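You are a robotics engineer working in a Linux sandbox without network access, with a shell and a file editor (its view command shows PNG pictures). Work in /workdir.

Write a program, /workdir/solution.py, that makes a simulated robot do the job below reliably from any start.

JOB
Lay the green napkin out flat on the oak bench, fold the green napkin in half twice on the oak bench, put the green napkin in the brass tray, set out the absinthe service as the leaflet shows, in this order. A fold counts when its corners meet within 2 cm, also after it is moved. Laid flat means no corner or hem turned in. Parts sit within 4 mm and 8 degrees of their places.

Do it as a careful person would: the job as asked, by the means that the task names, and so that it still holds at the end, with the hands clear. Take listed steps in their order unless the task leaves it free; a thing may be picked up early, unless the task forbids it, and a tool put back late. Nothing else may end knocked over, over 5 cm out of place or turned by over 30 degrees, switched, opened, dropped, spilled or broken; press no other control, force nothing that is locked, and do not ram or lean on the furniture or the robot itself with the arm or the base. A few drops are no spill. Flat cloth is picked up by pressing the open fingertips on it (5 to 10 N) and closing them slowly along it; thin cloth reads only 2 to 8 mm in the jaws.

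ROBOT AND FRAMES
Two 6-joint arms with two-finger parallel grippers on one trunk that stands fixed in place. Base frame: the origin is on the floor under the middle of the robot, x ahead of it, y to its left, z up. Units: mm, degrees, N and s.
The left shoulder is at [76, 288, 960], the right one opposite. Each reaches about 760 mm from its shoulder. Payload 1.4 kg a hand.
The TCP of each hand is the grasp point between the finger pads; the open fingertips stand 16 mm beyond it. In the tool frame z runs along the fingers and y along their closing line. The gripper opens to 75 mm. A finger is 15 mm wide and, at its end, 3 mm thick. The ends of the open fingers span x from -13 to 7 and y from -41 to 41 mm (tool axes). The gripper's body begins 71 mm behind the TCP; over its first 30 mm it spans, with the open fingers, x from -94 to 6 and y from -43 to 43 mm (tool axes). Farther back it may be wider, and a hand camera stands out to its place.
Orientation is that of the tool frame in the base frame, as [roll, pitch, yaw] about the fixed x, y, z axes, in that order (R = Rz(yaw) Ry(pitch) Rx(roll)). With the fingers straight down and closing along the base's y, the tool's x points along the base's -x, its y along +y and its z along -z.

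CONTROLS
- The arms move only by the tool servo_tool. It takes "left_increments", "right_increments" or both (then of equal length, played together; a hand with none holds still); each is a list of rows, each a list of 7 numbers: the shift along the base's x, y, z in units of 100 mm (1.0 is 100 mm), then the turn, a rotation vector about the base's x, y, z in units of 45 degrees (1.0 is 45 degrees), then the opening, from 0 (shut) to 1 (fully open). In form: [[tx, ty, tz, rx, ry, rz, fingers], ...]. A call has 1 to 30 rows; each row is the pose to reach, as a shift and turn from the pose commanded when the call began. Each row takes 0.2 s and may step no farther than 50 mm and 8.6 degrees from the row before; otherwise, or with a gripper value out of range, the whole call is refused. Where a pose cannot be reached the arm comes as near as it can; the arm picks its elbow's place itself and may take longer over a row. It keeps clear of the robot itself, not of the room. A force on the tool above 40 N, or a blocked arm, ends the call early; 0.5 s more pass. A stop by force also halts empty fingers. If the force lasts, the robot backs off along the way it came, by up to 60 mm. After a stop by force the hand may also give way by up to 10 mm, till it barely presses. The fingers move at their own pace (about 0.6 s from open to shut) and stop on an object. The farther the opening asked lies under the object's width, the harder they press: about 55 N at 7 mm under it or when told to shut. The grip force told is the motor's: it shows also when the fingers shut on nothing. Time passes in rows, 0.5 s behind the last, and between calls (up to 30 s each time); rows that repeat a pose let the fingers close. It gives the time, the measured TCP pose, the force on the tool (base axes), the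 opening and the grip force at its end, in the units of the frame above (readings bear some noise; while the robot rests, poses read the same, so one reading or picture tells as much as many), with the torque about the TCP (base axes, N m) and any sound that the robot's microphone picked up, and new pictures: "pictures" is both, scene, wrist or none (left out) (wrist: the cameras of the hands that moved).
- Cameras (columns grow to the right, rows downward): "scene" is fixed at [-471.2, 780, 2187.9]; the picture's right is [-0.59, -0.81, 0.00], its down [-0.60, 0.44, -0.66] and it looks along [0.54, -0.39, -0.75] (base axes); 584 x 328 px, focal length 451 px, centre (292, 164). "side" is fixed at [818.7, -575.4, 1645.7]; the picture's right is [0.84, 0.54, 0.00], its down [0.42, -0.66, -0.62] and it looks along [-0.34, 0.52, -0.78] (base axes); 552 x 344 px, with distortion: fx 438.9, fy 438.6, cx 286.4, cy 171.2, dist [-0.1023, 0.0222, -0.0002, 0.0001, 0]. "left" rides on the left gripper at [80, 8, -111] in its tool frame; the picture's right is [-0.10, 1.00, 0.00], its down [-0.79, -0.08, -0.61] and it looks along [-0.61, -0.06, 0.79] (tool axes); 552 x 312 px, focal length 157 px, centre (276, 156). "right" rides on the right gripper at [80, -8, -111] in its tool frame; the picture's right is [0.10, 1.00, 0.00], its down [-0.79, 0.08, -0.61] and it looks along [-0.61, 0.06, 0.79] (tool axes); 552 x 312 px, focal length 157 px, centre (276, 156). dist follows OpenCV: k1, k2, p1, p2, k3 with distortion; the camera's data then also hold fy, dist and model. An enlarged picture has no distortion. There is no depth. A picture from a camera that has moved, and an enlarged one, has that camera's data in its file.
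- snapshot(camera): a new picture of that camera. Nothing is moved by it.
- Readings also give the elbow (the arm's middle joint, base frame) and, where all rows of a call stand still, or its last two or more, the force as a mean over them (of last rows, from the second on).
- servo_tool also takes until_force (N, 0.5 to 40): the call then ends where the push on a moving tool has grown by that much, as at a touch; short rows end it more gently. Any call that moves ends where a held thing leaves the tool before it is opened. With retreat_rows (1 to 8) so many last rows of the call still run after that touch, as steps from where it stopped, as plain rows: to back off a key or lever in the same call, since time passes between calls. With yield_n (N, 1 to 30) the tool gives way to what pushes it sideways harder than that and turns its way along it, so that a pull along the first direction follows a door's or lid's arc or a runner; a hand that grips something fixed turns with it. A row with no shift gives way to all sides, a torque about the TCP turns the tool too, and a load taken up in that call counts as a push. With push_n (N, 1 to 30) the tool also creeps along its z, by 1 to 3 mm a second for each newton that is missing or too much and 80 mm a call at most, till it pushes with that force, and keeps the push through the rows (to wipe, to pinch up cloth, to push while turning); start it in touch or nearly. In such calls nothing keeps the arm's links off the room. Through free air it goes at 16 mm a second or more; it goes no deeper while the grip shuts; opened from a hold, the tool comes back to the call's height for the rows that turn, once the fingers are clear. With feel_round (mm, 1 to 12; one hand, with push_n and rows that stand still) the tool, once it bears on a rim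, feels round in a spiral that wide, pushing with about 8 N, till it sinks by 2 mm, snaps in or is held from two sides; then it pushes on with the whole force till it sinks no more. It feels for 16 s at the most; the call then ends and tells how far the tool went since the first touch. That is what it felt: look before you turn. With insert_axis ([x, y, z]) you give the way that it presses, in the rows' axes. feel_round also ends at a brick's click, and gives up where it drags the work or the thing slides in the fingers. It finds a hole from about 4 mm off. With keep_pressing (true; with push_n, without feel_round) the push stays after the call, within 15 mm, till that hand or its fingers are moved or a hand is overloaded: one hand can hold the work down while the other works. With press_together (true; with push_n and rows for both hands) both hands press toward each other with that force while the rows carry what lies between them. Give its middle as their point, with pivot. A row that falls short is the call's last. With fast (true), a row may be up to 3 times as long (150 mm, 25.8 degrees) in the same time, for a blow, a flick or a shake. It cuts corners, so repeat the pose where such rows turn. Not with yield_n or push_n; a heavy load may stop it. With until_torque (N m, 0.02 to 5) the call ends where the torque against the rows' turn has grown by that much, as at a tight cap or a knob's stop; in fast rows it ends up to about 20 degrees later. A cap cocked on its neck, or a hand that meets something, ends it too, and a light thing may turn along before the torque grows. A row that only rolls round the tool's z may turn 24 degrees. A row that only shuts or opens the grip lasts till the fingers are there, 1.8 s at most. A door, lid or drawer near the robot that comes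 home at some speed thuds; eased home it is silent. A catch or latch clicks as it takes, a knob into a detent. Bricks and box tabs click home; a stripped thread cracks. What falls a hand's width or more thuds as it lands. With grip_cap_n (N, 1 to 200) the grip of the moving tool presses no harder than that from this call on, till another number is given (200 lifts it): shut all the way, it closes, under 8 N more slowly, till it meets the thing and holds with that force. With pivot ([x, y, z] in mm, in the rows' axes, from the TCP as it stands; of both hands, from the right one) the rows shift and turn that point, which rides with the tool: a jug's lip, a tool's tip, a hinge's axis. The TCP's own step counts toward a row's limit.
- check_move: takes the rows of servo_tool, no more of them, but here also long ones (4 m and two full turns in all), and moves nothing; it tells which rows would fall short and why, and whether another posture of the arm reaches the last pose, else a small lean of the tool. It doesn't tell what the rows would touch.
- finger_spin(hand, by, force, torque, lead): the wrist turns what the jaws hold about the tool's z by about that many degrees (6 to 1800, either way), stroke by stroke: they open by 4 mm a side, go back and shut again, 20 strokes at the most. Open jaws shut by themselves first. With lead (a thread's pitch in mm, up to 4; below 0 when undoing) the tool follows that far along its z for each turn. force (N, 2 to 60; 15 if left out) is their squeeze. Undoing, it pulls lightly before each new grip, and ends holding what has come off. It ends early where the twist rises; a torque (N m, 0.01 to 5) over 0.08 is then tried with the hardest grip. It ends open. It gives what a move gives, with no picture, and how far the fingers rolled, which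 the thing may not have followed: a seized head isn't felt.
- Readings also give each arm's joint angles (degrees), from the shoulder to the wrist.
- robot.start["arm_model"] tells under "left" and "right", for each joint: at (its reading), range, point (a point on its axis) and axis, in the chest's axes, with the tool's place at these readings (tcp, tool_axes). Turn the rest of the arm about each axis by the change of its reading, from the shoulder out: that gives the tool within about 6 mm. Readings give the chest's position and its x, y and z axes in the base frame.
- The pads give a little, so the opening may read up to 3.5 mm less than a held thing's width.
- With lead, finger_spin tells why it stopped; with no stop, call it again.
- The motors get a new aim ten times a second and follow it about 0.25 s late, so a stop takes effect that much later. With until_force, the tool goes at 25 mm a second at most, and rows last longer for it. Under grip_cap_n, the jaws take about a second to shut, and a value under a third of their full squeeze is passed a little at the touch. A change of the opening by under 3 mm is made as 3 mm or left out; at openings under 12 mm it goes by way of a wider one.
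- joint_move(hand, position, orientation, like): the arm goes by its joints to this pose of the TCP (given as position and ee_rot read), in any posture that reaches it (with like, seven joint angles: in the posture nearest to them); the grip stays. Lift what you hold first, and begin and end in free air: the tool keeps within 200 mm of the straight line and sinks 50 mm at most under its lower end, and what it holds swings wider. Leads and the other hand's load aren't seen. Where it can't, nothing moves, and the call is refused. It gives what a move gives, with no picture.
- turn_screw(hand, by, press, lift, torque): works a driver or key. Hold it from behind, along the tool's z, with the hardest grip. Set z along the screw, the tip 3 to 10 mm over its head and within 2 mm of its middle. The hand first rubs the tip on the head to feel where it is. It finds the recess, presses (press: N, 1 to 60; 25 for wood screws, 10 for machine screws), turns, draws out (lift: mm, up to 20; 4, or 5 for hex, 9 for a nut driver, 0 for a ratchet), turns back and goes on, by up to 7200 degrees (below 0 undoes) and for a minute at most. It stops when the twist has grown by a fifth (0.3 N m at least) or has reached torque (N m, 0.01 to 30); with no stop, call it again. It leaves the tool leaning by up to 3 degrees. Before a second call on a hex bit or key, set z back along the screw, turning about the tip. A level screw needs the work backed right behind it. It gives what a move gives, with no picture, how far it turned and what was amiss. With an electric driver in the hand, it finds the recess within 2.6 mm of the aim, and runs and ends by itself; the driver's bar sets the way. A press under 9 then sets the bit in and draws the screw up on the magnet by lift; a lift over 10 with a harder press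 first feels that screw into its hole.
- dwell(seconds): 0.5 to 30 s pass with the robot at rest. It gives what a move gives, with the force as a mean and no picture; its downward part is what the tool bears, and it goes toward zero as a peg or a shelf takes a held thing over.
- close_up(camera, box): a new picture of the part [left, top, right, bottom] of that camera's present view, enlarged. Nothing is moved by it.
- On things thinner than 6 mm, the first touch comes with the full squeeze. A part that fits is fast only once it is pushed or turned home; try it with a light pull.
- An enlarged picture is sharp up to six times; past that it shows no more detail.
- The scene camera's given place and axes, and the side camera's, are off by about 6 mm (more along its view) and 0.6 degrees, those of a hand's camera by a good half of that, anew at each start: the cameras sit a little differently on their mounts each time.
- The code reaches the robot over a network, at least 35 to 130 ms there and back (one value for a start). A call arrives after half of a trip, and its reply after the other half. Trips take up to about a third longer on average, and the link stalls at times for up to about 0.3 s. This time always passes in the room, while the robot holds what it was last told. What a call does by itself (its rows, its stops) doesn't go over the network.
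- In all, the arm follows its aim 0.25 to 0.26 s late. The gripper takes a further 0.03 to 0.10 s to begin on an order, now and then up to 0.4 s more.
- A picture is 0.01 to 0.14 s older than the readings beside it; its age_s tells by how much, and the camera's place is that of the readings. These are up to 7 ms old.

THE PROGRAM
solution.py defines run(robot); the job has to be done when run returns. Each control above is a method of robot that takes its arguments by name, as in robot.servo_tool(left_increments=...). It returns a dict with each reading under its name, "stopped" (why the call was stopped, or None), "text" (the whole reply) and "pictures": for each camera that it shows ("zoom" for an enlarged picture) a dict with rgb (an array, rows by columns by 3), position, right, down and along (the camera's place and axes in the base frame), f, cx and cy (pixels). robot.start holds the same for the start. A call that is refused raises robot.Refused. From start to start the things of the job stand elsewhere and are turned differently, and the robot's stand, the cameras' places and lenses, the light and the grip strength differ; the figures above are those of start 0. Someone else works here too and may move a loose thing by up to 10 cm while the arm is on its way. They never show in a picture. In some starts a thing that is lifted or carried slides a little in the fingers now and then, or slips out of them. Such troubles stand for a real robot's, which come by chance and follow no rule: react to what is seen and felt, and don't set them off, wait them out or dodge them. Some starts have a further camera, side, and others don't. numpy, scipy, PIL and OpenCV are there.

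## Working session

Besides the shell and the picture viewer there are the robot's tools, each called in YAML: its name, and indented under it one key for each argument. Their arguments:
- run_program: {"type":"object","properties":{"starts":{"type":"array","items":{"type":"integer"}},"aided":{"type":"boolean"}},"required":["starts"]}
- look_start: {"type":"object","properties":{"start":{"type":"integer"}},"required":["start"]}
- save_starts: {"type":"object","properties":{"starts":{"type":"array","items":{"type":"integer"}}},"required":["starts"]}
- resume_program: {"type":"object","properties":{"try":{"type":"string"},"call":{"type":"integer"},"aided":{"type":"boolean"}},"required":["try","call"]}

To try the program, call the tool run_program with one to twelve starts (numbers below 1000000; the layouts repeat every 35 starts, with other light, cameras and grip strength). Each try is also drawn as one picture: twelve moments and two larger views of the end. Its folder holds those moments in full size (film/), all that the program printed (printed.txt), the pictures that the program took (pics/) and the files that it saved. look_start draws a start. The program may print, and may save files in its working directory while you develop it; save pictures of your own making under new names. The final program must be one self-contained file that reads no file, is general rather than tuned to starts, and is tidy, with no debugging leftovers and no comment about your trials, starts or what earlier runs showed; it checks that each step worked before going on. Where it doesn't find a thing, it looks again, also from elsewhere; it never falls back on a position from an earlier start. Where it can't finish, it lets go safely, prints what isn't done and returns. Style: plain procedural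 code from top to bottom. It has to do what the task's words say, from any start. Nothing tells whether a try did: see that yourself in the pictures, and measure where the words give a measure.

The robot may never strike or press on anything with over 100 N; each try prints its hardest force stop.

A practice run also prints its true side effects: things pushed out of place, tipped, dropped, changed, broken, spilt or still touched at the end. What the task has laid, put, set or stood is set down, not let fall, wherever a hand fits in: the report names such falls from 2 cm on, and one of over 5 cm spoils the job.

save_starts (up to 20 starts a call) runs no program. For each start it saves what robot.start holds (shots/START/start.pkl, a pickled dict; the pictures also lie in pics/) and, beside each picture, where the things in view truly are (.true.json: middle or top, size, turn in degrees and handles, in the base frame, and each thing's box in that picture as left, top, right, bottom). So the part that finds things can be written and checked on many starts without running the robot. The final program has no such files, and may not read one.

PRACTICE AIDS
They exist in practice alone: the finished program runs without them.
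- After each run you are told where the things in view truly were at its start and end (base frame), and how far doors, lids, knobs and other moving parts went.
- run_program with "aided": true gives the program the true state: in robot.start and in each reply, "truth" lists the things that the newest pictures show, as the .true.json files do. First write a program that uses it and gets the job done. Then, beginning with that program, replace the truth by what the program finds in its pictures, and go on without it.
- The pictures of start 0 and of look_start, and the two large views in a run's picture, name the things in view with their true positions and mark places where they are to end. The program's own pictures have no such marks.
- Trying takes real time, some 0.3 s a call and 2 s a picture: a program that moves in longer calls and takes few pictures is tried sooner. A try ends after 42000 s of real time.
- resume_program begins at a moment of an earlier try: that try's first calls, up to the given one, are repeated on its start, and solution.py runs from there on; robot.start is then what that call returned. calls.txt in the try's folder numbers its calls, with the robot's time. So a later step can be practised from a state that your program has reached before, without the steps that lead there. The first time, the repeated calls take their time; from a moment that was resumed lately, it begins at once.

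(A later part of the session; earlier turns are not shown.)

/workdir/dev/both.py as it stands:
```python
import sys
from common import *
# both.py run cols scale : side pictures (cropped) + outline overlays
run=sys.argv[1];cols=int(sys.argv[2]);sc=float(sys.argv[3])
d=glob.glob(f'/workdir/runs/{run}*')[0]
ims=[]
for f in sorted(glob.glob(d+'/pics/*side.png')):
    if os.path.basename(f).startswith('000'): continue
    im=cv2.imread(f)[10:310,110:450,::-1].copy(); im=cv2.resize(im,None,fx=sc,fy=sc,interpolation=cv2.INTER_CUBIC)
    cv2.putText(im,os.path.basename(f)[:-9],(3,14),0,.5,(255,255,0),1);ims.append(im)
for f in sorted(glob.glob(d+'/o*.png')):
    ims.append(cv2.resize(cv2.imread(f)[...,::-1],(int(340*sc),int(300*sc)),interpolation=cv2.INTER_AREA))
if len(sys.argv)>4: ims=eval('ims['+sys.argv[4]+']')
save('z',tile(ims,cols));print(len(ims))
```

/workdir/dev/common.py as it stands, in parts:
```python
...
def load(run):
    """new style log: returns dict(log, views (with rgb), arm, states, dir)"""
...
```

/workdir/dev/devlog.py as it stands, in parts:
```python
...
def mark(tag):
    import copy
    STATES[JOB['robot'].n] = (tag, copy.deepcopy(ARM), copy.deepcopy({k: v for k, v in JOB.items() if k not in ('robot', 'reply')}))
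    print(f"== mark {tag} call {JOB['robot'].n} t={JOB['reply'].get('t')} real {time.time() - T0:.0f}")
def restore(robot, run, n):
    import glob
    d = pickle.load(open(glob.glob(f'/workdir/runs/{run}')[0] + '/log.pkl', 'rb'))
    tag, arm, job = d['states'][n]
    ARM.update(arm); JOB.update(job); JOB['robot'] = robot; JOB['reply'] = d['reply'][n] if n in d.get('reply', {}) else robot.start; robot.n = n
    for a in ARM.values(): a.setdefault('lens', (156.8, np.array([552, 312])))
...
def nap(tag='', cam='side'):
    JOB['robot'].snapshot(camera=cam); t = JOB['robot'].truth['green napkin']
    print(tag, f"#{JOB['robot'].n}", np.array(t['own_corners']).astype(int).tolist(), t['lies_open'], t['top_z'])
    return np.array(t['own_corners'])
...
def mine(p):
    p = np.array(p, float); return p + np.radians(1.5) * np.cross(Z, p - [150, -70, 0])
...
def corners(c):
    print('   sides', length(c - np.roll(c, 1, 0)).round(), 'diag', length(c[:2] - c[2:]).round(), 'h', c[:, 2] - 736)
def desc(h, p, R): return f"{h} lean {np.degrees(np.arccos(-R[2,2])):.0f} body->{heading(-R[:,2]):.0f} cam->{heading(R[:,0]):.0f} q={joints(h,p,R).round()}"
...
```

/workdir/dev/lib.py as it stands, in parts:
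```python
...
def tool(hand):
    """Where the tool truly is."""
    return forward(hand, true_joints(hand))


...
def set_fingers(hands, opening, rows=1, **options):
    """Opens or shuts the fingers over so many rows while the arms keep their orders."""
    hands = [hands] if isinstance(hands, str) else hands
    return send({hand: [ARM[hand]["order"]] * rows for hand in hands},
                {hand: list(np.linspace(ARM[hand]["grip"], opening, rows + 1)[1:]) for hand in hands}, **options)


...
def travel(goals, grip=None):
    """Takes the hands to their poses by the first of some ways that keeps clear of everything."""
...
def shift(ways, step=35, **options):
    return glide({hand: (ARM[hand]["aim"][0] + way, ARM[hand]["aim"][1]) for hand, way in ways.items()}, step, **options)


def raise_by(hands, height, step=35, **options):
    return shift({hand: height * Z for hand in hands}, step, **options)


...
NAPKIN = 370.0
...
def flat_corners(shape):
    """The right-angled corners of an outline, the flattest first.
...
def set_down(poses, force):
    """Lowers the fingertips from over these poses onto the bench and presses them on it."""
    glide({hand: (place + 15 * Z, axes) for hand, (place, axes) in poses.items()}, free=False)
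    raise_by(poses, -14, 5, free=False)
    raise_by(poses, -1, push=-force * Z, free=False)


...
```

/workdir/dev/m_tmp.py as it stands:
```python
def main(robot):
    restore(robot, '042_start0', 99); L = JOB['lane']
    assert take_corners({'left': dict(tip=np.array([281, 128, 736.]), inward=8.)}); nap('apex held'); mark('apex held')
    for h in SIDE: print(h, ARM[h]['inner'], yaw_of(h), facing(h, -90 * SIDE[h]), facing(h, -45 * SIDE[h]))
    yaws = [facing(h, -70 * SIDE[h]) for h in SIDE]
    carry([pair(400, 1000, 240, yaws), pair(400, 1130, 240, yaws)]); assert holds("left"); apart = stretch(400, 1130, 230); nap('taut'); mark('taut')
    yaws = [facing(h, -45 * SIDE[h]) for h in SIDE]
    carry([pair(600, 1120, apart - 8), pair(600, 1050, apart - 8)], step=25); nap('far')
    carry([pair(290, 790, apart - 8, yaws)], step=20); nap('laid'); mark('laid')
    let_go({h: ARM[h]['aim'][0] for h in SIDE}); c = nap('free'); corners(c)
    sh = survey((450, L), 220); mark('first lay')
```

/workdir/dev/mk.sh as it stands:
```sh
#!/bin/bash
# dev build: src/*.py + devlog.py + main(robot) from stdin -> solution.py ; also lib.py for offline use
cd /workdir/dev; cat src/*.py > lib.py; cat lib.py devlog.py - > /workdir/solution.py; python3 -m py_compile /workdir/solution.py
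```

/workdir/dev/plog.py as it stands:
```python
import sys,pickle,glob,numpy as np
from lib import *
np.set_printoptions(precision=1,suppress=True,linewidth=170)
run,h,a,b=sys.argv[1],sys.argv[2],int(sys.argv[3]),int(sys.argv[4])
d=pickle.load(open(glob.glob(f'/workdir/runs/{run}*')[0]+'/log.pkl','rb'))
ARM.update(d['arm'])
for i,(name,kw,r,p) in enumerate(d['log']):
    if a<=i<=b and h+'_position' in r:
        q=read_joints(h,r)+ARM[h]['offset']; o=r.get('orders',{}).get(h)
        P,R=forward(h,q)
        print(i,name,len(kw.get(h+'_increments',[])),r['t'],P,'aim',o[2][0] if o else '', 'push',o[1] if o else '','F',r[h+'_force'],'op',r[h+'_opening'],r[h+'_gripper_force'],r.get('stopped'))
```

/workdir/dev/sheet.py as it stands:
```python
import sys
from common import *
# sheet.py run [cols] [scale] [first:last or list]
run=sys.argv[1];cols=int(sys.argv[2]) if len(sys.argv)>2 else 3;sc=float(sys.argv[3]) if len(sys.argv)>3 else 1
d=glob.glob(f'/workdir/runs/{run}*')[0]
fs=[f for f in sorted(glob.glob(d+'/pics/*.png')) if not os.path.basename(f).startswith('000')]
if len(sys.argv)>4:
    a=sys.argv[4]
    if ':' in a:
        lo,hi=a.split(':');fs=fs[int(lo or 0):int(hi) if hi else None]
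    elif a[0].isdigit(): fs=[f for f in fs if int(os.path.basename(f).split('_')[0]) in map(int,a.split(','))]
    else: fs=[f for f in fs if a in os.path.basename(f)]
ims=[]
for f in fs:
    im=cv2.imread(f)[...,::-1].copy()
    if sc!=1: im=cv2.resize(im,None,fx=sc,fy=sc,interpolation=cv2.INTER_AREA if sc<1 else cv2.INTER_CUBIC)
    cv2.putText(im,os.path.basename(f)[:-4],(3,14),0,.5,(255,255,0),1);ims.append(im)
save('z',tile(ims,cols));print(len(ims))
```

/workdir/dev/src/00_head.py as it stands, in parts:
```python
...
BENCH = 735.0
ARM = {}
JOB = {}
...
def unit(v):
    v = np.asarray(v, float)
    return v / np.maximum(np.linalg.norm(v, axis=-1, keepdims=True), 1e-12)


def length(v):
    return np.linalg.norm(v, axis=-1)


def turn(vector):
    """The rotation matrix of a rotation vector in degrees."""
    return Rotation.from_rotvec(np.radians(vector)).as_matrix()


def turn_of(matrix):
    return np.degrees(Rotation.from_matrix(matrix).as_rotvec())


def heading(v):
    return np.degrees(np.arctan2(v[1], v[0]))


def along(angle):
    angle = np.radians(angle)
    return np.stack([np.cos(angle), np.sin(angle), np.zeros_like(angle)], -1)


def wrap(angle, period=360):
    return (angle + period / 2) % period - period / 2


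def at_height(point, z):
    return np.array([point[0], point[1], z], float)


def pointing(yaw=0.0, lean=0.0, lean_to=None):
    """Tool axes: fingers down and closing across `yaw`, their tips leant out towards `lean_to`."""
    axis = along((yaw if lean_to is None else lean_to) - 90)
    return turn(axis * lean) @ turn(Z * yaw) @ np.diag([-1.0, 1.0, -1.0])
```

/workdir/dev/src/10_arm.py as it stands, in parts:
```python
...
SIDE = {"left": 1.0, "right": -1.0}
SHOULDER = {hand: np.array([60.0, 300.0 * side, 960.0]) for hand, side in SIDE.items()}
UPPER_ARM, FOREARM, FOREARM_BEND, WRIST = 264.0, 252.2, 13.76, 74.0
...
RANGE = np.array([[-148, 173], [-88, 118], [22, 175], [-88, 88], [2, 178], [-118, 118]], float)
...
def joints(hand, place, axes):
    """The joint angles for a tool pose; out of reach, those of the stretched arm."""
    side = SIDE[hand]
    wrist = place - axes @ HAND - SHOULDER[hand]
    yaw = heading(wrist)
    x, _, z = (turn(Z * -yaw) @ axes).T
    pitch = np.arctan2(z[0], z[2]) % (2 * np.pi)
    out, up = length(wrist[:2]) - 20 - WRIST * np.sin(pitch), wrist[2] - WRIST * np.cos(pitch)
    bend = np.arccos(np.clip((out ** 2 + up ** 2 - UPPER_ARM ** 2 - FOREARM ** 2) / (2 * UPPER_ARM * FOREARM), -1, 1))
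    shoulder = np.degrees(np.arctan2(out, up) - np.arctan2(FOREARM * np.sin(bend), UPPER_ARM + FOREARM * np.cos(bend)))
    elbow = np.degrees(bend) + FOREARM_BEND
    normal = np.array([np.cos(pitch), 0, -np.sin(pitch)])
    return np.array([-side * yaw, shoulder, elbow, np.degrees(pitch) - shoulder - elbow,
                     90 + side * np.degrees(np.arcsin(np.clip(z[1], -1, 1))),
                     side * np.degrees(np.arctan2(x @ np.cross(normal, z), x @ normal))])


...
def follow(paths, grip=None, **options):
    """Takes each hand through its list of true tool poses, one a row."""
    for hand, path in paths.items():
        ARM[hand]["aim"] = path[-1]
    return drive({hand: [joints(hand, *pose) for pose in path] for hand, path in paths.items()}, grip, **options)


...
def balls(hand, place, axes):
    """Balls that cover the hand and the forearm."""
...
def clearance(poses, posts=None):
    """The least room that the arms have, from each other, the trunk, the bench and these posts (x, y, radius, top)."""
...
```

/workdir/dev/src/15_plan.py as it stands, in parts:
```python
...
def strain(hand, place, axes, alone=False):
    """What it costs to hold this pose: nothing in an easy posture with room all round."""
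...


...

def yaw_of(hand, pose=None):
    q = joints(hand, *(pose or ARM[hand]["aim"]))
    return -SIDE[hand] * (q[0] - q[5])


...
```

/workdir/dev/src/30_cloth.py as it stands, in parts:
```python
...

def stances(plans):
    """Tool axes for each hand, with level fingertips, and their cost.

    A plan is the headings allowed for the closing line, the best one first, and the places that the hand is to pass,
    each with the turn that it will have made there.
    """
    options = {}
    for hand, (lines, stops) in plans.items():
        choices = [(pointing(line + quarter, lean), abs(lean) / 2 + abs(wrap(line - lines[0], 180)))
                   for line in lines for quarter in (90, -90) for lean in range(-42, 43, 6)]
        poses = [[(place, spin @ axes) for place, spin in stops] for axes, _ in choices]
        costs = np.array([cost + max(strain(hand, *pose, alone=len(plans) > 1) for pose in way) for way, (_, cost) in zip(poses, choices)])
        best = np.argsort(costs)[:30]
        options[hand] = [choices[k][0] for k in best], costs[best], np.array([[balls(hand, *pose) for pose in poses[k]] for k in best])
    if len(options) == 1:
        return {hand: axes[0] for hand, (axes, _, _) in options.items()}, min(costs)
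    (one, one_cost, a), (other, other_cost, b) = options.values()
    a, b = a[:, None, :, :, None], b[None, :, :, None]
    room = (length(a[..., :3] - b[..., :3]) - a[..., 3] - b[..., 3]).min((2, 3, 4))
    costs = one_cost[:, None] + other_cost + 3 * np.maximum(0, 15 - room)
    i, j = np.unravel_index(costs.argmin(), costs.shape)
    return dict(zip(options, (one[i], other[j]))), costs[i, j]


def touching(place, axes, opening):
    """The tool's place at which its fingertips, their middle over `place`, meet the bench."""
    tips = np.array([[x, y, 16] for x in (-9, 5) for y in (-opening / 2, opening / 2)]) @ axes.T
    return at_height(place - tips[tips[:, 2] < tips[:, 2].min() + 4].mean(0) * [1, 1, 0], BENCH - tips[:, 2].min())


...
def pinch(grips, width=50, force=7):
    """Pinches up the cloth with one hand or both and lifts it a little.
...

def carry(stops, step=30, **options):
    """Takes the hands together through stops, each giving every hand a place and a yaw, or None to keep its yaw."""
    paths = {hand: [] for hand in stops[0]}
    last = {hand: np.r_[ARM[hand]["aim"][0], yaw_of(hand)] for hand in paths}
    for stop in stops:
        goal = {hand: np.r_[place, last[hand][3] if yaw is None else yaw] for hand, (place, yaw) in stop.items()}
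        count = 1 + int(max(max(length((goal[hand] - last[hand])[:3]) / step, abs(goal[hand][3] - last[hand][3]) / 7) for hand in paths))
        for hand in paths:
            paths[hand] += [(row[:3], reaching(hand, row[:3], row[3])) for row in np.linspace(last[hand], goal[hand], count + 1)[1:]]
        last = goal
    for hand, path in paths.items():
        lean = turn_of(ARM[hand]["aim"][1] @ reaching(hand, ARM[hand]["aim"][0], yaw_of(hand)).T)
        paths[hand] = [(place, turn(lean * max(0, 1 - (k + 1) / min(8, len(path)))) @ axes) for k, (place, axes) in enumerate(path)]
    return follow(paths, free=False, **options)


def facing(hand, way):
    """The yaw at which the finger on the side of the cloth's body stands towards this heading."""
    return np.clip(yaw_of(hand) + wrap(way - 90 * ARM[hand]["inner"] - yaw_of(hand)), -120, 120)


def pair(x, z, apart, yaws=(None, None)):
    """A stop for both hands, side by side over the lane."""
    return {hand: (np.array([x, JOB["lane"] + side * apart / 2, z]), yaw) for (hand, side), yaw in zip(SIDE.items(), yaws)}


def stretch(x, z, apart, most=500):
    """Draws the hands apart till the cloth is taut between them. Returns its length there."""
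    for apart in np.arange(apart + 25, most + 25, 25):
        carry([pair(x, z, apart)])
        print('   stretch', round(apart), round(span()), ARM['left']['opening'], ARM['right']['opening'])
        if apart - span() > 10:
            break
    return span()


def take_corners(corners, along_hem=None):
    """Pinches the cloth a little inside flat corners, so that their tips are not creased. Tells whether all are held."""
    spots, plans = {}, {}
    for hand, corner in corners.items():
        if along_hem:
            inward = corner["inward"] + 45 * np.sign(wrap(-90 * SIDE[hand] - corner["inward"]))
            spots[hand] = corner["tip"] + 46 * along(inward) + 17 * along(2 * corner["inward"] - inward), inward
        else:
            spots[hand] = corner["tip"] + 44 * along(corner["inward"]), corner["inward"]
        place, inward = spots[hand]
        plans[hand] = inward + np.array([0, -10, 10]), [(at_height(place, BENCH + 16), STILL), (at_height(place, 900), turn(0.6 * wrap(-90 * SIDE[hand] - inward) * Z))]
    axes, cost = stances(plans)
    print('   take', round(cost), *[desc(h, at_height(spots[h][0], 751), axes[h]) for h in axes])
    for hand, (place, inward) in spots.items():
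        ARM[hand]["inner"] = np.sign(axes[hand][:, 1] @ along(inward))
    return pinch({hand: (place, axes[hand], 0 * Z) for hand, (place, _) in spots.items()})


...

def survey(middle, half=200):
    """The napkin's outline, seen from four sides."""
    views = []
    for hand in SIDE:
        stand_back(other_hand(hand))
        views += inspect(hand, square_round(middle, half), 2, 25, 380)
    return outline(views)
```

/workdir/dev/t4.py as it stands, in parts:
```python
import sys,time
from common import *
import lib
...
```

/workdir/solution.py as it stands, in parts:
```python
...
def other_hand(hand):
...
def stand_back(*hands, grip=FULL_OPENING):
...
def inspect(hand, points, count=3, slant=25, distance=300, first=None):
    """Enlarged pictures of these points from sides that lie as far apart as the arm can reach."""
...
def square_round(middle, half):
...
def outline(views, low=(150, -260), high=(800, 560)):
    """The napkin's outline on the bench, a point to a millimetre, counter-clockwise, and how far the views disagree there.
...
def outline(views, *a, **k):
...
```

```bash
cd /workdir/dev; python3 - <<'E'
s=open('src/10_arm.py').read()
s=s.replace('''    """The joint angles for a tool pose; out of reach, those of the stretched arm."""''','''    """The joint angles for a tool pose; out of reach, the elbow comes out overstretched."""''')
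s=s.replace('''    bend = np.arccos(np.clip((out ** 2 + up ** 2 - UPPER_ARM ** 2 - FOREARM ** 2) / (2 * UPPER_ARM * FOREARM), -1, 1))
''','''    stretch = (out ** 2 + up ** 2 - UPPER_ARM ** 2 - FOREARM ** 2) / (2 * UPPER_ARM * FOREARM)
    bend = np.arccos(np.clip(stretch, -1, 1))
''')
s=s.replace('''    elbow = np.degrees(bend) + FOREARM_BEND
''','''    elbow = np.degrees(bend - max(0, stretch - 1)) + FOREARM_BEND
''')
open('src/10_arm.py','w').write(s)

s=open('src/15_plan.py').read()
s=s.replace('''def yaw_of(''','''def easiest(wishes, start):
    """Poses at the wished places, turned away from the wished axes only as far as reach and room demand, and their cost."""
    def poses(spins):
        return {hand: (place, turn(spin) @ axes) for (hand, (place, axes)), spin in zip(wishes.items(), spins.reshape(-1, 3))}

    def faults(spins):
        both = {**{hand: ARM[hand]["aim"] for hand in SIDE}, **poses(spins)}
        q = np.array([joints(hand, *both[hand]) - ARM[hand]["offset"] for hand in wishes])
        tight = np.maximum(0, np.maximum(RANGE[:, 0] + [6, 6, 34, 6, 6, 6] - q, q - RANGE[:, 1] + 6))
        return np.r_[(spins.reshape(-1, 3) / [14, 14, 7]).ravel(), tight.ravel(), max(0, 16 - clearance(both)) / 1.5]

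    first = np.concatenate([turn_of(start[hand][1] @ axes.T) for hand, (_, axes) in wishes.items()])
    fit = least_squares(faults, first + 0.01, x_scale=10, ftol=0.002, max_nfev=25)
    return poses(fit.x), fit.cost


def yaw_of(''')
open('src/15_plan.py','w').write(s)

s=open('src/30_cloth.py').read()
old=s[s.index('def stances'):s.index('def touching')]
new='''def stances(plans):
    """Tool axes for each hand, with level fingertips, and their cost.

    A plan is the place on the bench, the headings allowed for the closing line, the best one first,
    and a place that the hand is to get to later with the turn about the upright that it will have made there.
    """
    options = {}
    for hand, (place, lines, later, spin) in plans.items():
        choices = [(touching(place, axes, 0), axes, abs(lean) / 2 + abs(wrap(line - lines[0], 180)))
                   for line in lines for quarter in (90, -90) for lean in range(-42, 43, 6) for axes in [pointing(line + quarter, lean)]]
        costs = np.array([cost + strain(hand, *pose, alone=len(plans) > 1) + max(0, abs(yaw_of(hand, pose) + spin - heading(later - SHOULDER[hand])) - 105)
                          for *pose, cost in choices])
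        best = np.argsort(costs)[:30]
        options[hand] = [choices[k][1] for k in best], costs[best], np.array([balls(hand, *choices[k][:2]) for k in best])
    if len(options) == 1:
        return {hand: axes[0] for hand, (axes, _, _) in options.items()}, min(costs)
    (one, one_cost, a), (other, other_cost, b) = options.values()
    a, b = a[:, None, :, None], b[None, :, None]
    room = (length(a[..., :3] - b[..., :3]) - a[..., 3] - b[..., 3]).min((2, 3))
    costs = one_cost[:, None] + other_cost + 3 * np.maximum(0, 15 - room)
    i, j = np.unravel_index(costs.argmin(), costs.shape)
    return dict(zip(options, (one[i], other[j]))), costs[i, j]


'''
s=s.replace(old,new)
old=s[s.index('def carry'):s.index('def facing')]
new='''def course(start, stops):
    """The hands' poses on the way through stops, each giving every hand a place and the axes wished for, and the highest cost on it."""
    wished, poses, worst = start, [start], 0
    for stop in stops:
        count = max(1 + int(max(length(stop[hand][0] - wished[hand][0]) / 80, length(turn_of(stop[hand][1] @ wished[hand][1].T)) / 30)) for hand in stop)
        for wishes in zip(*(line(wished[hand], stop[hand], 0, count) for hand in stop)):
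            found, cost = easiest(dict(zip(stop, wishes)), poses[-1])
            poses, worst = poses + [found], max(worst, cost)
        wished = stop
    return poses, worst


def carry(stops, step=30):
    """Takes the hands together through stops, each giving every hand a place and the axes wished for."""
    poses, cost = course({hand: ARM[hand]["aim"] for hand in stops[0]}, stops)
    print('   carry cost', round(cost, 1))
    paths = {hand: [] for hand in stops[0]}
    for start, end in zip(poses, poses[1:]):
        count = max(len(line(start[hand], end[hand], step)) for hand in paths)
        for hand in paths:
            paths[hand] += line(start[hand], end[hand], step, count)
    return follow(paths, free=False)


'''
s=s.replace(old,new)
open('src/30_cloth.py','w').write(s)
E
cat > src/35_fold.py <<'E'


# ---------------------------------------------------------------- folding

def plan_fold(spots, width, middle, crease, back):
    """The axes for the pinches of a fold, the stops of the hands after them, and the cost.

    The cloth is pinched at `spots`, hung up, and laid with its middle at `middle`, its crease along the heading `crease`
    and its free edges towards `back` (1 for the far side, -1 for the near one).
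    """
    across, start = spots["left"] - spots["right"], (spots["left"] + spots["right"]) / 2
    hanging, swivel, trail = (NAPKIN - width) / 2, wrap(crease - heading(across)), back * along(crease - 90)
    end = middle - trail * (NAPKIN / 4 - width / 2)
    axes, cost = stances({hand: (spots[hand], [heading(across) + 90], end + side * length(across) / 2 * along(crease), swivel) for hand, side in SIDE.items()})
    stops = [{hand: (at_height(place + side * length(across) / 2 * along(crease + (share - 1) * swivel), BENCH + 16 + height),
                     turn(tilt * np.cross(trail, Z)) @ turn(share * swivel * Z) @ axes[hand]) for hand, side in SIDE.items()}
             for place, height, share, tilt in [(start, hanging + 20, 0, 0), (end + 1.1 * hanging * trail, hanging + 10, 1, 0),
                                                (end + 0.95 * hanging * trail, hanging - 20, 1, 10), (end + 0.1 * hanging * trail, 20, 1, 30), (end, 12, 1, 30)]]
    return axes, stops, cost
E
./mk.sh <<'E'
def main(robot): pass
E
cat > t18.py <<'E'
from t4 import *
import pickle,time
d=pickle.load(open('/workdir/runs/046_start0/log.pkl','rb')); ARM.update(d['arm']); JOB.update(d['states'][146][2])
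def dbg(spots,*a,verb=True):
    R,stops,c=plan_fold(spots,*a); t=time.time()
    poses,w=course({h:(touching(spots[h],R[h],0),R[h]) for h in SIDE},stops)
    if verb:
      print('cost',c,w,time.time()-t)
      for P in poses:
        print(*[f"{P[h][0].round()} lean {np.degrees(np.arccos(-P[h][1][2,2])):.0f}>{heading(-P[h][1][:,2]):.0f} yaw {yaw_of(h,P[h]):.0f} q={joints(h,*P[h]).round()[2:]} |" for h in SIDE],round(clearance(P)))
    return c,w
c=np.array([(210,291,736),(221,-80,736),(592,-53,736),(575,307,736.)])
spots={'left':(c[0]+c[3])/2-15*Y,'right':(c[1]+c[2])/2+15*Y}
if __name__=='__main__':
  mid=np.array([420,110,736.])
  dbg(spots,50,mid,138,1)
  s2={h:mid+sd*76*along(138-90) for h,sd in SIDE.items()}
  dbg(s2,70,np.array([400,60,736.]),80,1)
E
python3 t18.py
```

```text
cost 6.466263260019048 11.729817695256822 0.49837541580200195
[392. 286. 751.] lean 0>-180 yaw -88 q=[117.  29.  90. -78.] | [407. -52. 752.] lean 6>92 yaw 92 q=[ 73.  53.  95. -50.] | 5
[392. 285. 811.] lean 0>135 yaw -88 q=[114.  41.  90. -78.] | [407. -52. 812.] lean 6>92 yaw 92 q=[ 70.  62.  95. -50.] | 56
[392. 285. 871.] lean 0>135 yaw -88 q=[107.  53.  90. -78.] | [407. -52. 871.] lean 6>92 yaw 92 q=[ 62.  73.  95. -50.] | 56
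[392. 284. 931.] lean 0>-180 yaw -88 q=[ 98.  66.  90. -77.] | [407. -52. 931.] lean 5>119 yaw 92 q=[ 55.  82.  95. -50.] | 62
[386. 289. 928.] lean 0>135 yaw -76 q=[ 98.  66.  90. -67.] | [459. -19. 928.] lean 13>-168 yaw 105 q=[ 55.  69.  96. -63.] | 66
[380. 293. 926.] lean 0>-180 yaw -65 q=[ 98.  65.  90. -57.] | [512.  13. 926.] lean 24>-156 yaw 117 q=[ 55.  55.  97. -76.] | 72
[374. 298. 924.] lean 0>-180 yaw -53 q=[ 99.  65.  90. -47.] | [565.  46. 924.] lean 35>-151 yaw 129 q=[ 55.  40.  96. -89.] | 84
[368. 303. 921.] lean nan>135 yaw -42 q=[ 99.  64.  90. -38.] | [617.  78. 921.] lean 48>-147 yaw 141 q=[  55.   21.   94. -102.] | 109
[352. 285. 891.] lean 10>-132 yaw -42 q=[114.  50.  99. -30.] | [601.  60. 891.] lean 40>-148 yaw 140 q=[  55.   29.   94. -101.] | 70
[321. 251. 851.] lean 17>-132 yaw -43 q=[126.  38. 106. -19.] | [571.  27. 851.] lean 26>-149 yaw 138 q=[  55.   41.   93. -101.] | 52
[291. 218. 811.] lean 23>-132 yaw -43 q=[133.  29. 113.  -6.] | [541.  -7. 811.] lean 24>-147 yaw 137 q=[  76.   29.   91. -101.] | 39
[261. 184. 771.] lean 24>-105 yaw -43 q=[123.  37. 111.   1.] | [510. -41. 771.] lean 31>-143 yaw 136 q=[ 103.    2.   89. -102.] | 15
[250. 172. 763.] lean 24>-99 yaw -44 q=[121.  39. 109.   3.] | [500. -53. 763.] lean 31>-143 yaw 136 q=[ 108.   -2.   89. -102.] | 9
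cost 15.0 2.46047482924097 0.6502907276153564
[472. 168. 751.] lean 0>-180 yaw -132 q=[  93.   40.   90. -109.] | [367.  51. 751.] lean 30>-132 yaw 48 q=[104.   3.  90.   1.] | 18
[472. 167. 808.] lean 0>135 yaw -132 q=[  90.   50.   90. -109.] | [368.  52. 808.] lean 30>-132 yaw 48 q=[101.  13.  90.   1.] | 16
[471. 167. 864.] lean 0>54 yaw -132 q=[  84.   60.   90. -109.] | [368.  53. 864.] lean 31>-132 yaw 48 q=[96. 23. 90.  1.] | 16
[471. 166. 921.] lean 1>42 yaw -132 q=[  75.   72.   90. -109.] | [369.  54. 921.] lean 31>-132 yaw 48 q=[89. 34. 91.  1.] | 16
[495. 141. 916.] lean 1>75 yaw -116 q=[ 56.  79.  89. -91.] | [431.  10. 916.] lean 34>-116 yaw 60 q=[ 86.  34.  76. -23.] | 16
[519. 116. 911.] lean 10>156 yaw -100 q=[ 56.  68.  90. -74.] | [493. -34. 911.] lean 30>-100 yaw 76 q=[ 61.  56.  66. -48.] | 16
[497. 120. 881.] lean 10>161 yaw -100 q=[ 72.  57.  92. -72.] | [471. -30. 881.] lean 32>-109 yaw 77 q=[ 83.  37.  70. -47.] | 16
[455. 127. 844.] lean 12>164 yaw -100 q=[ 94.  41.  93. -70.] | [429. -22. 844.] lean 32>-115 yaw 78 q=[102.  20.  74. -43.] | 15
[413. 135. 808.] lean 23>169 yaw -102 q=[122.  12.  99. -67.] | [387. -15. 808.] lean 38>-133 yaw 85 q=[124.  -8.  88. -41.] | 16
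[371. 142. 771.] lean 24>166 yaw -102 q=[135.  -2. 100. -64.] | [345.  -7. 771.] lean 35>-121 yaw 91 q=[129. -12.  83. -44.] | 16
[357. 145. 763.] lean 25>165 yaw -102 q=[139.  -6. 100. -62.] | [330.  -5. 763.] lean 34>-114 yaw 95 q=[129. -10.  80. -47.] | 15/workdir/dev/t18.py:10: RuntimeWarning: invalid value encountered in arccos
  print(*[f"{P[h][0].round()} lean {np.degrees(np.arccos(-P[h][1][2,2])):.0f}>{heading(-P[h][1][:,2]):.0f} yaw {yaw_of(h,P[h]):.0f} q={joints(h,*P[h]).round()[2:]} |" for h in SIDE],round(clearance(P)))
```

```bash
cd /workdir/dev; python3 - <<'E'
s=open('src/30_cloth.py').read()
old=s[s.index('def facing'):s.index('def stretch')]
new='''def facing(hand, way):
    """Upright axes at which the finger on the side of the cloth's body stands towards this heading, as far as the wrist turns."""
    return pointing(np.clip(yaw_of(hand) + wrap(way - 90 * ARM[hand]["inner"] - yaw_of(hand)), -120, 120))


def pair(x, z, apart, way=90):
    """A stop for both hands side by side over the lane, the cloth's body turned so far from straight ahead towards the other hand."""
    return {hand: (np.array([x, JOB["lane"] + side * apart / 2, z]), facing(hand, -side * way)) for hand, side in SIDE.items()}


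'''
s=s.replace(old,new)
s=s.replace('''        carry([pair(x, z, apart)])
''','''        carry([pair(x, z, apart, 70)])
''')
s=s.replace('''plans[hand] = inward + np.array([0, -10, 10]), [(at_height(place, BENCH + 16), STILL), (at_height(place, 900), turn(0.6 * wrap(-90 * SIDE[hand] - inward) * Z))]''','''plans[hand] = place, inward + np.array([0, -10, 10]), pair(400, 0, 300)[hand][0], wrap(-45 * SIDE[hand] - inward)''')
s=s.replace('pair(400, 0, 300)[hand][0]','np.array([400, JOB["lane"] + 150 * SIDE[hand], 0])')
open('src/30_cloth.py','w').write(s)
E
cat >> src/35_fold.py <<'E'


def fold(spots, width, force, middle, crease, back):
    """Folds the cloth by lifting it on the line between these spots and laying it over. Tells whether both hands had hold of it."""
    axes, stops, cost = plan_fold(spots, width, middle, crease, back)
    print('   fold', round(cost), *[desc(h, at_height(spots[h], 751), axes[h]) for h in axes])
    if not pinch({hand: (spots[hand], axes[hand], 0 * Z) for hand in SIDE}, width, force):
        return False
    carry(stops[:2], 20); nap('hang'); mark('hang')
    carry(stops[2:], 20); nap('down'); mark('down')
    shift({hand: 6 * Z for hand in SIDE}, grip=54, free=False)
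    shift({hand: 35 * Z - 40 * back * along(crease - 90) for hand in SIDE}, 12, free=False)
    raise_by(SIDE, 80)
    return True
E
./mk.sh <<'E'
def main(robot):
    restore(robot, '046_start0', 146)
    c = np.array([(210,291,736),(221,-80,736),(592,-53,736),(575,307,736.)])
    cs = flat_corners(survey((400, 115), 220)); print([(k['tip'].round(), round(k['fault'], 1)) for k in cs])
    c = np.array([min((k['tip'] for k in cs), key=lambda t: length(t - p)) for p in c])
    u = unit(c[0] + c[3] - c[1] - c[2]); spots = {'left': (c[0] + c[3]) / 2 - 15 * u, 'right': (c[1] + c[2]) / 2 + 15 * u}
    mid = np.array([420, 115, 736.])
    assert fold(spots, 50, 7, mid, 138, 1)
    corners(nap('strip')); survey(mid, 220); mark('strip')
E
```

```text
(no output)
```

resume_program:
  try: "046_start0"
  call: 146
  aided: true

```text
start 0: the program ran to its end; ended at 472 s after 40 calls; force stops 0; side effects: none; picture: runs/047_start0/film.png
truly, at the start (base frame, mm): green napkin middle [499.0, 104.0, 758.0], its own corners [[436.0, 115.0, 736.0], [488.0, -4.0, 736.0], [492.0, 109.0, 806.0], [510.0, 226.0, 736.0]], 18% lying open; oak bench top [587.0, 220.0, 735.0], turned -90.0 degrees; linen tray top [439.0, 413.0, 739.0], turned -93.0 degrees; walnut serving plank middle [515.0, -259.0, 766.0], turned -91.0 degrees; reservoir glass middle [247.0, -173.0, 789.0], turned 176.0 degrees; small carafe middle [411.0, -188.0, 800.0], turned -63.0 degrees; absinthe miniature middle [394.0, -285.0, 784.0], turned -148.0 degrees; dripper bowl middle [282.0, -248.0, 756.0], turned -173.0 degrees; absinthe sugar cube middle [304.0, -149.0, 752.0], turned -151.0 degrees; carafe stopper middle [294.0, -391.0, 759.0], turned 71.0 degrees; stirrer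 middle [369.0, -371.0, 803.0], turned -91.0 degrees; absinthe board middle [401.0, -258.0, 753.0], turned -91.0 degrees; brass tray middle [439.0, 413.0, 746.0], turned -93.0 degrees
truly, at the end (base frame, mm): green napkin middle [432.0, 124.0, 738.0], its own corners [[336.0, 291.0, 736.0], [588.0, 19.0, 736.0], [628.0, 63.0, 736.0], [365.0, 308.0, 736.0]], 47% lying open; oak bench top [587.0, 220.0, 735.0], turned -90.0 degrees; linen tray top [399.0, 484.0, 739.0], turned -95.0 degrees; walnut serving plank middle [515.0, -259.0, 766.0], turned -91.0 degrees; reservoir glass middle [247.0, -173.0, 789.0], turned 176.0 degrees; small carafe middle [411.0, -188.0, 800.0], turned -63.0 degrees; absinthe miniature middle [394.0, -285.0, 784.0], turned -148.0 degrees; dripper bowl middle [282.0, -248.0, 756.0], turned -173.0 degrees; absinthe sugar cube middle [304.0, -149.0, 752.0], turned -151.0 degrees; carafe stopper middle [294.0, -391.0, 759.0], turned 71.0 degrees; stirrer middle [369.0, -371.0, 803.0], turned -91.0 degrees; brass tray middle [399.0, 484.0, 746.0], turned -95.0 degrees; absinthe board middle [401.0, -258.0, 753.0], turned -91.0 degrees
[(array([223., -80., 736.]), np.float64(1.9)), (array([580., -52., 736.]), np.float64(5.3)), (array([573., 304., 736.]), np.float64(16.9)), (array([210., 281., 736.]), np.float64(18.5))]
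   fold 6 left lean 0 body->-180 cam->92 q=[ 11.  35. 117.  29.  90. -77.] right lean 6 body->92 cam->-88 q=[ 42.  57.  74.  52.  95. -49.]
up #165 t=412.5 left p=[391.5 280.4 761.1] miss=[-0.7  1.  -1.9] r=0.4 F=[0.5, -0.2, -1.3] open=2.0 gf=55.2
up #165 t=412.5 right p=[402.5 -50.1 764.9] miss=[1.4 1.2 1.1] r=0.4 F=[1.0, 0.0, -2.2] open=1.8 gf=54.4
   carry cost 5.8
hang #168 [[355, 305, 736], [615, 48, 736], [651, 87, 738], [373, 308, 736]] 0.16 919.0
== mark hang call 168 t=420.9 real 409
   carry cost 11.4
down #170 [[336, 291, 736], [587, 19, 736], [628, 63, 736], [364, 308, 736]] 0.46 766.0
== mark down call 170 t=426.1 real 430
strip #174 [[336, 291, 736], [588, 19, 736], [628, 63, 736], [365, 308, 736]] 0.47 759.0
   sides [ 34. 371.  59. 359.] diag [370. 365.] h [0. 0. 0. 0.]
== mark strip call 186 t=472.4 real 467
```

```bash
cd /workdir/dev; python3 both.py 047 4 1.05 0:3+0 2>/dev/null; python3 - <<'E'
import subprocess
subprocess.run('python3 both.py 047 5 0.9',shell=True)
E
```

```text
3
5
```

View /workdir/view/z.png

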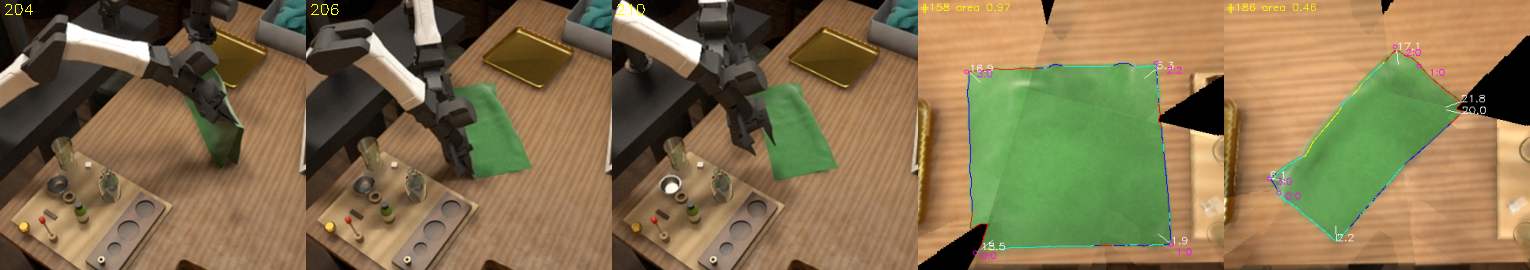

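```bash
cd /workdir/dev; python3 - <<'E'
s=open('src/30_cloth.py').read()
old=s[s.index('def survey'):]
new='''def survey(middle, half=200):
    """The napkin's outline, each quarter of this square seen from two sides."""
    views = []
    for hand, side in SIDE.items():
        stand_back(other_hand(hand))
        for ahead in (-1, 1) if half > 170 else (0,):
            views += inspect(hand, square_round(middle + np.array([ahead, side, 0]) * half / 2 * abs(ahead), half * (1 - 0.35 * abs(ahead))), 2, 25, 350)
    return outline(views)
'''
s=s.replace(old,new)
open('src/30_cloth.py','w').write(s)
s=open('src/35_fold.py').read()
s=s.replace('''[(start, hanging + 20, 0, 0), (end + 1.1 * hanging * trail, hanging + 10, 1, 0),
                                                (end + 0.95 * hanging * trail, hanging - 20, 1, 10),''','''[(start, hanging + 45, 0, 0), (end + 1.15 * hanging * trail, hanging + 35, 1, 0),
                                                (end + 0.9 * hanging * trail, hanging - 20, 1, 10),''')
open('src/35_fold.py','w').write(s)
t=open('/workdir/solution.py').read()
open('m_tmp.py','w').write(t[t.rindex('def main(robot)'):].replace("survey((400, 115), 220)","survey(np.array((400, 115, 736)), 220)").replace("    c = np.array([min(","    JOB['cs'] = cs; mark('flat')\n    c = np.array([min("))
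E
./mk.sh < m_tmp.py
```

```text
(no output)
```

resume_program:
  try: "046_start0"
  call: 146
  aided: true

```text
start 0: the program ran to its end; ended at 501 s after 57 calls; force stops 0; side effects: none; picture: runs/048_start0/film.png
truly, at the start (base frame, mm): green napkin middle [499.0, 104.0, 758.0], its own corners [[436.0, 115.0, 736.0], [488.0, -4.0, 736.0], [492.0, 109.0, 806.0], [510.0, 226.0, 736.0]], 18% lying open; oak bench top [587.0, 220.0, 735.0], turned -90.0 degrees; linen tray top [439.0, 413.0, 739.0], turned -93.0 degrees; walnut serving plank middle [515.0, -259.0, 766.0], turned -91.0 degrees; reservoir glass middle [247.0, -173.0, 789.0], turned 176.0 degrees; small carafe middle [411.0, -188.0, 800.0], turned -63.0 degrees; absinthe miniature middle [394.0, -285.0, 784.0], turned -148.0 degrees; dripper bowl middle [282.0, -248.0, 756.0], turned -173.0 degrees; absinthe sugar cube middle [304.0, -149.0, 752.0], turned -151.0 degrees; carafe stopper middle [294.0, -391.0, 759.0], turned 71.0 degrees; stirrer middle [369.0, -371.0, 803.0], turned -91.0 degrees; absinthe board middle [401.0, -258.0, 753.0], turned -91.0 degrees; brass tray middle [439.0, 413.0, 746.0], turned -93.0 degrees
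truly, at the end (base frame, mm): green napkin middle [435.0, 118.0, 737.0], its own corners [[358.0, 315.0, 736.0], [633.0, 59.0, 736.0], [627.0, 42.0, 739.0], [367.0, 307.0, 737.0]], 51% lying open; oak bench top [587.0, 220.0, 735.0], turned -90.0 degrees; linen tray top [399.0, 484.0, 739.0], turned -95.0 degrees; walnut serving plank middle [515.0, -259.0, 766.0], turned -91.0 degrees; reservoir glass middle [247.0, -173.0, 789.0], turned 176.0 degrees; small carafe middle [411.0, -188.0, 800.0], turned -63.0 degrees; absinthe miniature middle [394.0, -285.0, 784.0], turned -148.0 degrees; dripper bowl middle [282.0, -248.0, 756.0], turned -173.0 degrees; absinthe sugar cube middle [304.0, -149.0, 752.0], turned -151.0 degrees; carafe stopper middle [294.0, -391.0, 759.0], turned 71.0 degrees; stirrer middle [369.0, -371.0, 803.0], turned -91.0 degrees; absinthe board middle [401.0, -258.0, 753.0], turned -91.0 degrees; small wooden bin middle [753.0, -331.0, 772.0], turned -85.0 degrees; brass tray middle [399.0, 484.0, 746.0], turned -95.0 degrees
[(array([590., -52., 736.]), np.float64(2.0)), (array([222., -80., 736.]), np.float64(2.4)), (array([574., 305., 736.]), np.float64(3.4)), (array([211., 293., 736.]), np.float64(3.5))]
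== mark flat call 166 t=400.9 real 41
   fold 6 left lean 0 body->-180 cam->92 q=[ 10.  35. 117.  29.  90. -78.] right lean 6 body->92 cam->-88 q=[ 42.  58.  73.  53.  95. -50.]
up #173 t=424.1 left p=[391.4 285.3 763.3] miss=[-1.4 -0.8  0.3] r=0.4 F=[-0.7, -0.5, -1.5] open=1.8 gf=55.2
up #173 t=424.1 right p=[405.7 -51.2 761.7] miss=[ 0.1  0.3 -2.1] r=0.1 F=[0.3, 0.6, -1.5] open=2.0 gf=55.1
   carry cost 7.0
hang #176 [[366, 318, 755], [651, 78, 757], [664, 77, 783], [378, 310, 757]] 0.1 944.0
== mark hang call 176 t=432.7 real 144
   carry cost 2.8
down #178 [[358, 315, 736], [633, 59, 736], [627, 40, 738], [367, 307, 737]] 0.5 766.0
== mark down call 178 t=437.6 real 164
strip #182 [[358, 315, 736], [633, 59, 736], [627, 42, 739], [367, 307, 737]] 0.51 760.0
   sides [ 12. 376.  18. 371.] diag [383. 364.] h [0. 0. 3. 1.]
== mark strip call 203 t=501.1 real 217
```

```bash
cd /workdir/dev; python3 both.py 048 5 0.9
```

```text
5
```

View /workdir/view/z.png

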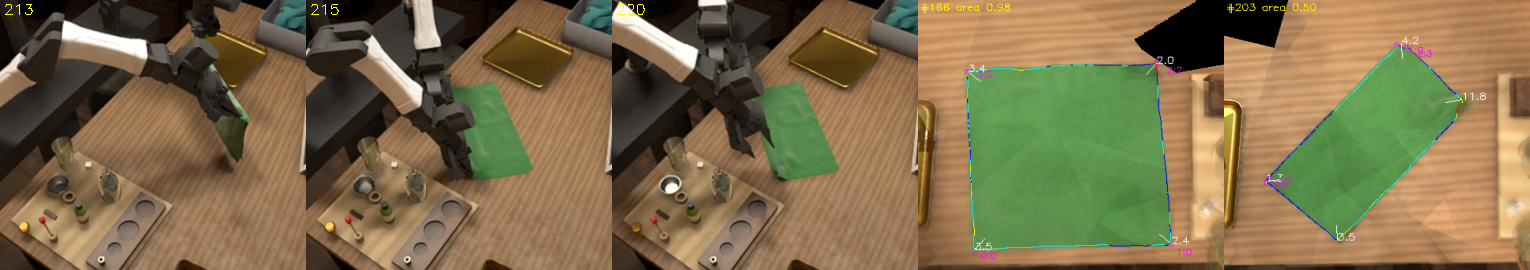

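```bash
cd /workdir/dev
ls ../runs/048_start0/pics | tail -9 | tr '\n' ' '; python3 plog.py 048 right 21 28 | cut -c1-160; python3 plog.py 048 left 23 26 | cut -c1-160;  python3 sheet.py 048_start0 2 1.2 -4:
```

```text
231_zoom.png 235_zoom.json 235_zoom.png 239_zoom.json 239_zoom.png 241_zoom.json 241_zoom.png 243_zoom.json 243_zoom.png 21 servo_tool 18 406.3 [406.8 -49.6 855.9] aim [405.6 -51.6 851.9] push [0. 0. 0.] F [-0.2, -1.4, -0.3] op 50.2 0.0 None
22 servo_tool 8 408.5 [405.5 -47.7 770.5] aim [405.6 -51.6 766.9] push [0. 0. 0.] F [0.3, -0.8, 0.8] op 50.2 0.0 None
23 servo_tool 8 410.6 [406.5 -50.4 757. ] aim [405.6 -51.6 752.9] push [0. 0. 0.] F [0.8, 0.5, 4.3] op 50.2 0.2 None
24 servo_tool 6 412.4 [406.4 -50.2 755.9] aim [405.6 -51.6 751.9] push [-0. -0. -7.] F [-1.9, -0.1, 8.1] op 50.2 0.2 None
25 servo_tool 14 420.6 [407.1 -50.2 755.8] aim [405.6 -51.6 751.9] push [-0. -0. -7.] F [-2.2, -0.2, 9.1] op 4.0 8.7 None
26 servo_tool 6 422.4 [405.8 -51.3 757.6] aim [405.6 -51.6 753.9] push [0. 0. 0.] F [-2.1, -1.2, 1.5] op 2.0 54.7 None
27 servo_tool 6 424.1 [407.6 -51.  764.9] aim [405.6 -51.6 763.9] push [0. 0. 0.] F [0.3, 0.6, -1.5] op 2.0 55.1 None
28 servo_tool 6 425.9 [406.1 -52.7 784.5] aim [405.6 -51.6 783.9] push [0. 0. 0.] F [0.3, 0.5, -0.8] op 2.0 54.3 None
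23 servo_tool 8 410.6 [395.3 287.1 753.9] aim [392.8 286.1 752. ] push [0. 0. 0.] F [1.1, -0.3, 1.4] op 50.2 0.1 None
24 servo_tool 6 412.4 [394.3 284.6 752. ] aim [392.8 286.1 751. ] push [-0. -0. -7.] F [0.3, -0.6, 9.2] op 50.2 0.0 None
25 servo_tool 14 420.6 [395.9 286.5 752.3] aim [392.8 286.1 751. ] push [-0. -0. -7.] F [0.5, -0.4, 7.3] op 1.8 55.6 None
26 servo_tool 6 422.4 [396.  285.2 754.5] aim [392.8 286.1 753. ] push [0. 0. 0.] F [1.7, 0.6, 0.3] op 1.8 54.7 None
4
```

View /workdir/view/z.png

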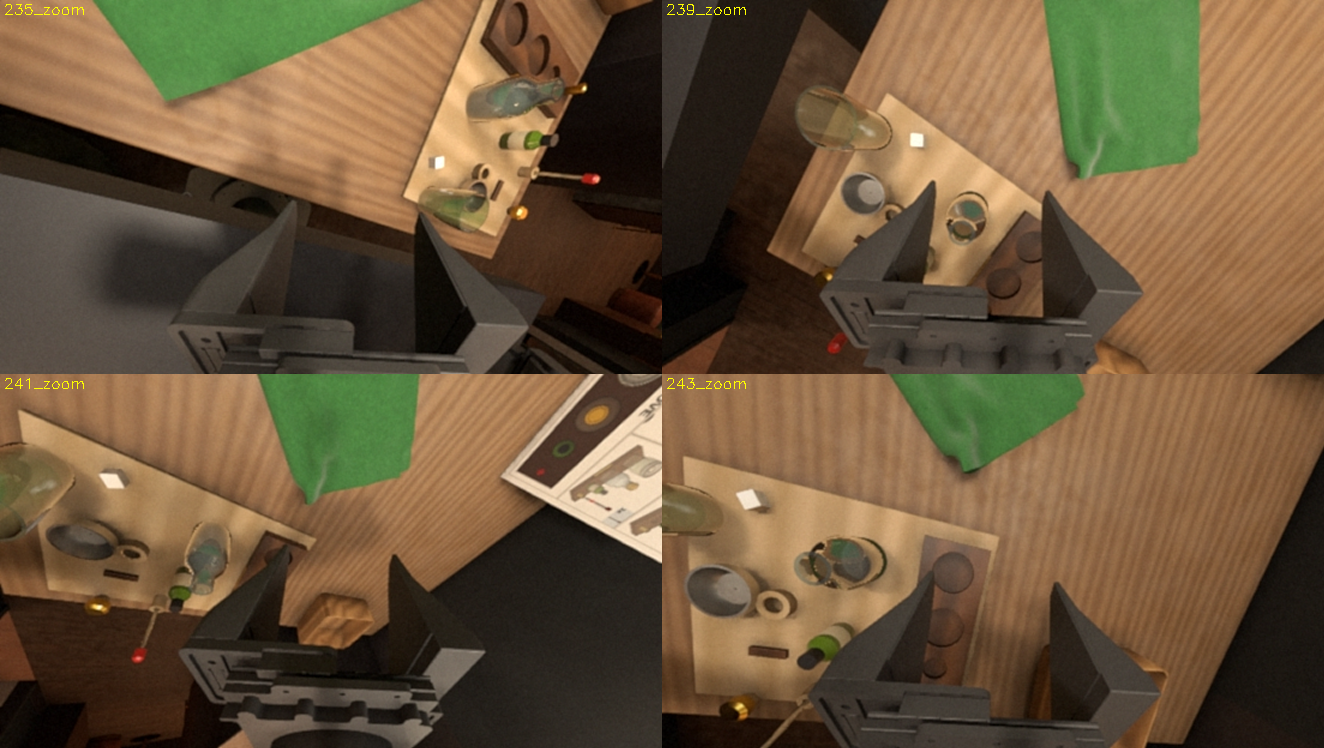

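```bash
cd /workdir/dev; ./mk.sh <<'E'
def main(robot):
    restore(robot, '048_start0', 166)
    def truth():
        robot.snapshot(camera='scene'); return np.array([mine(c) for c in robot.truth['green napkin']['own_corners']])
    for force, lean, rows in ((3, 0, 7), (7, 0, 7), (14, 0, 7), (7, 0, 25), (7, 20, 7), (25, 0, 7)):
        c = truth(); u = unit(c[0] + c[3] - c[1] - c[2]); v = np.cross(u, Z)
        spots = {'left': (c[0] + c[3]) / 2 - 15 * u, 'right': (c[1] + c[2]) / 2 + 15 * u}
        R = {'left': pointing(heading(u) - 180, lean), 'right': pointing(heading(u), 6 + lean * .3)}
        poses = {h: (touching(spots[h], R[h], 56), R[h]) for h in SIDE}
        travel({h: (p + 50 * Z, a) for h, (p, a) in poses.items()}, grip=56); set_down(poses, force)
        def state():
            c = truth()
            return {h: np.array([(tool(h)[0] + 16 * tool(h)[1][:, 2] - c[k]) @ v + s * ARM[h]['opening'] / 2 for k, s in ks]) for h, ks in (('left', ((0, -1), (3, 1))), ('right', ((1, -1), (2, 1))))}, {h: tool(h)[0] @ v for h in SIDE}
        s0, p0 = state(); out = []
        for w in (40, 20):
            set_fingers(list(SIDE), w, rows=rows // 2); s, p = state()
            out += [f"{h} {ARM[h]['opening']:.0f} slip {((s[h] - s0[h]) * [1, -1]).round()} hand {p[h] - p0[h]:.0f} F {JOB['reply'][h + '_force'][2]:.0f};" for h in SIDE]
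        print(force, lean, rows, *out)
        set_fingers(list(SIDE), 60, rows=7); raise_by(SIDE, 2, push=0 * Z, free=False); raise_by(SIDE, 30)
E
```

```text
(no output)
```

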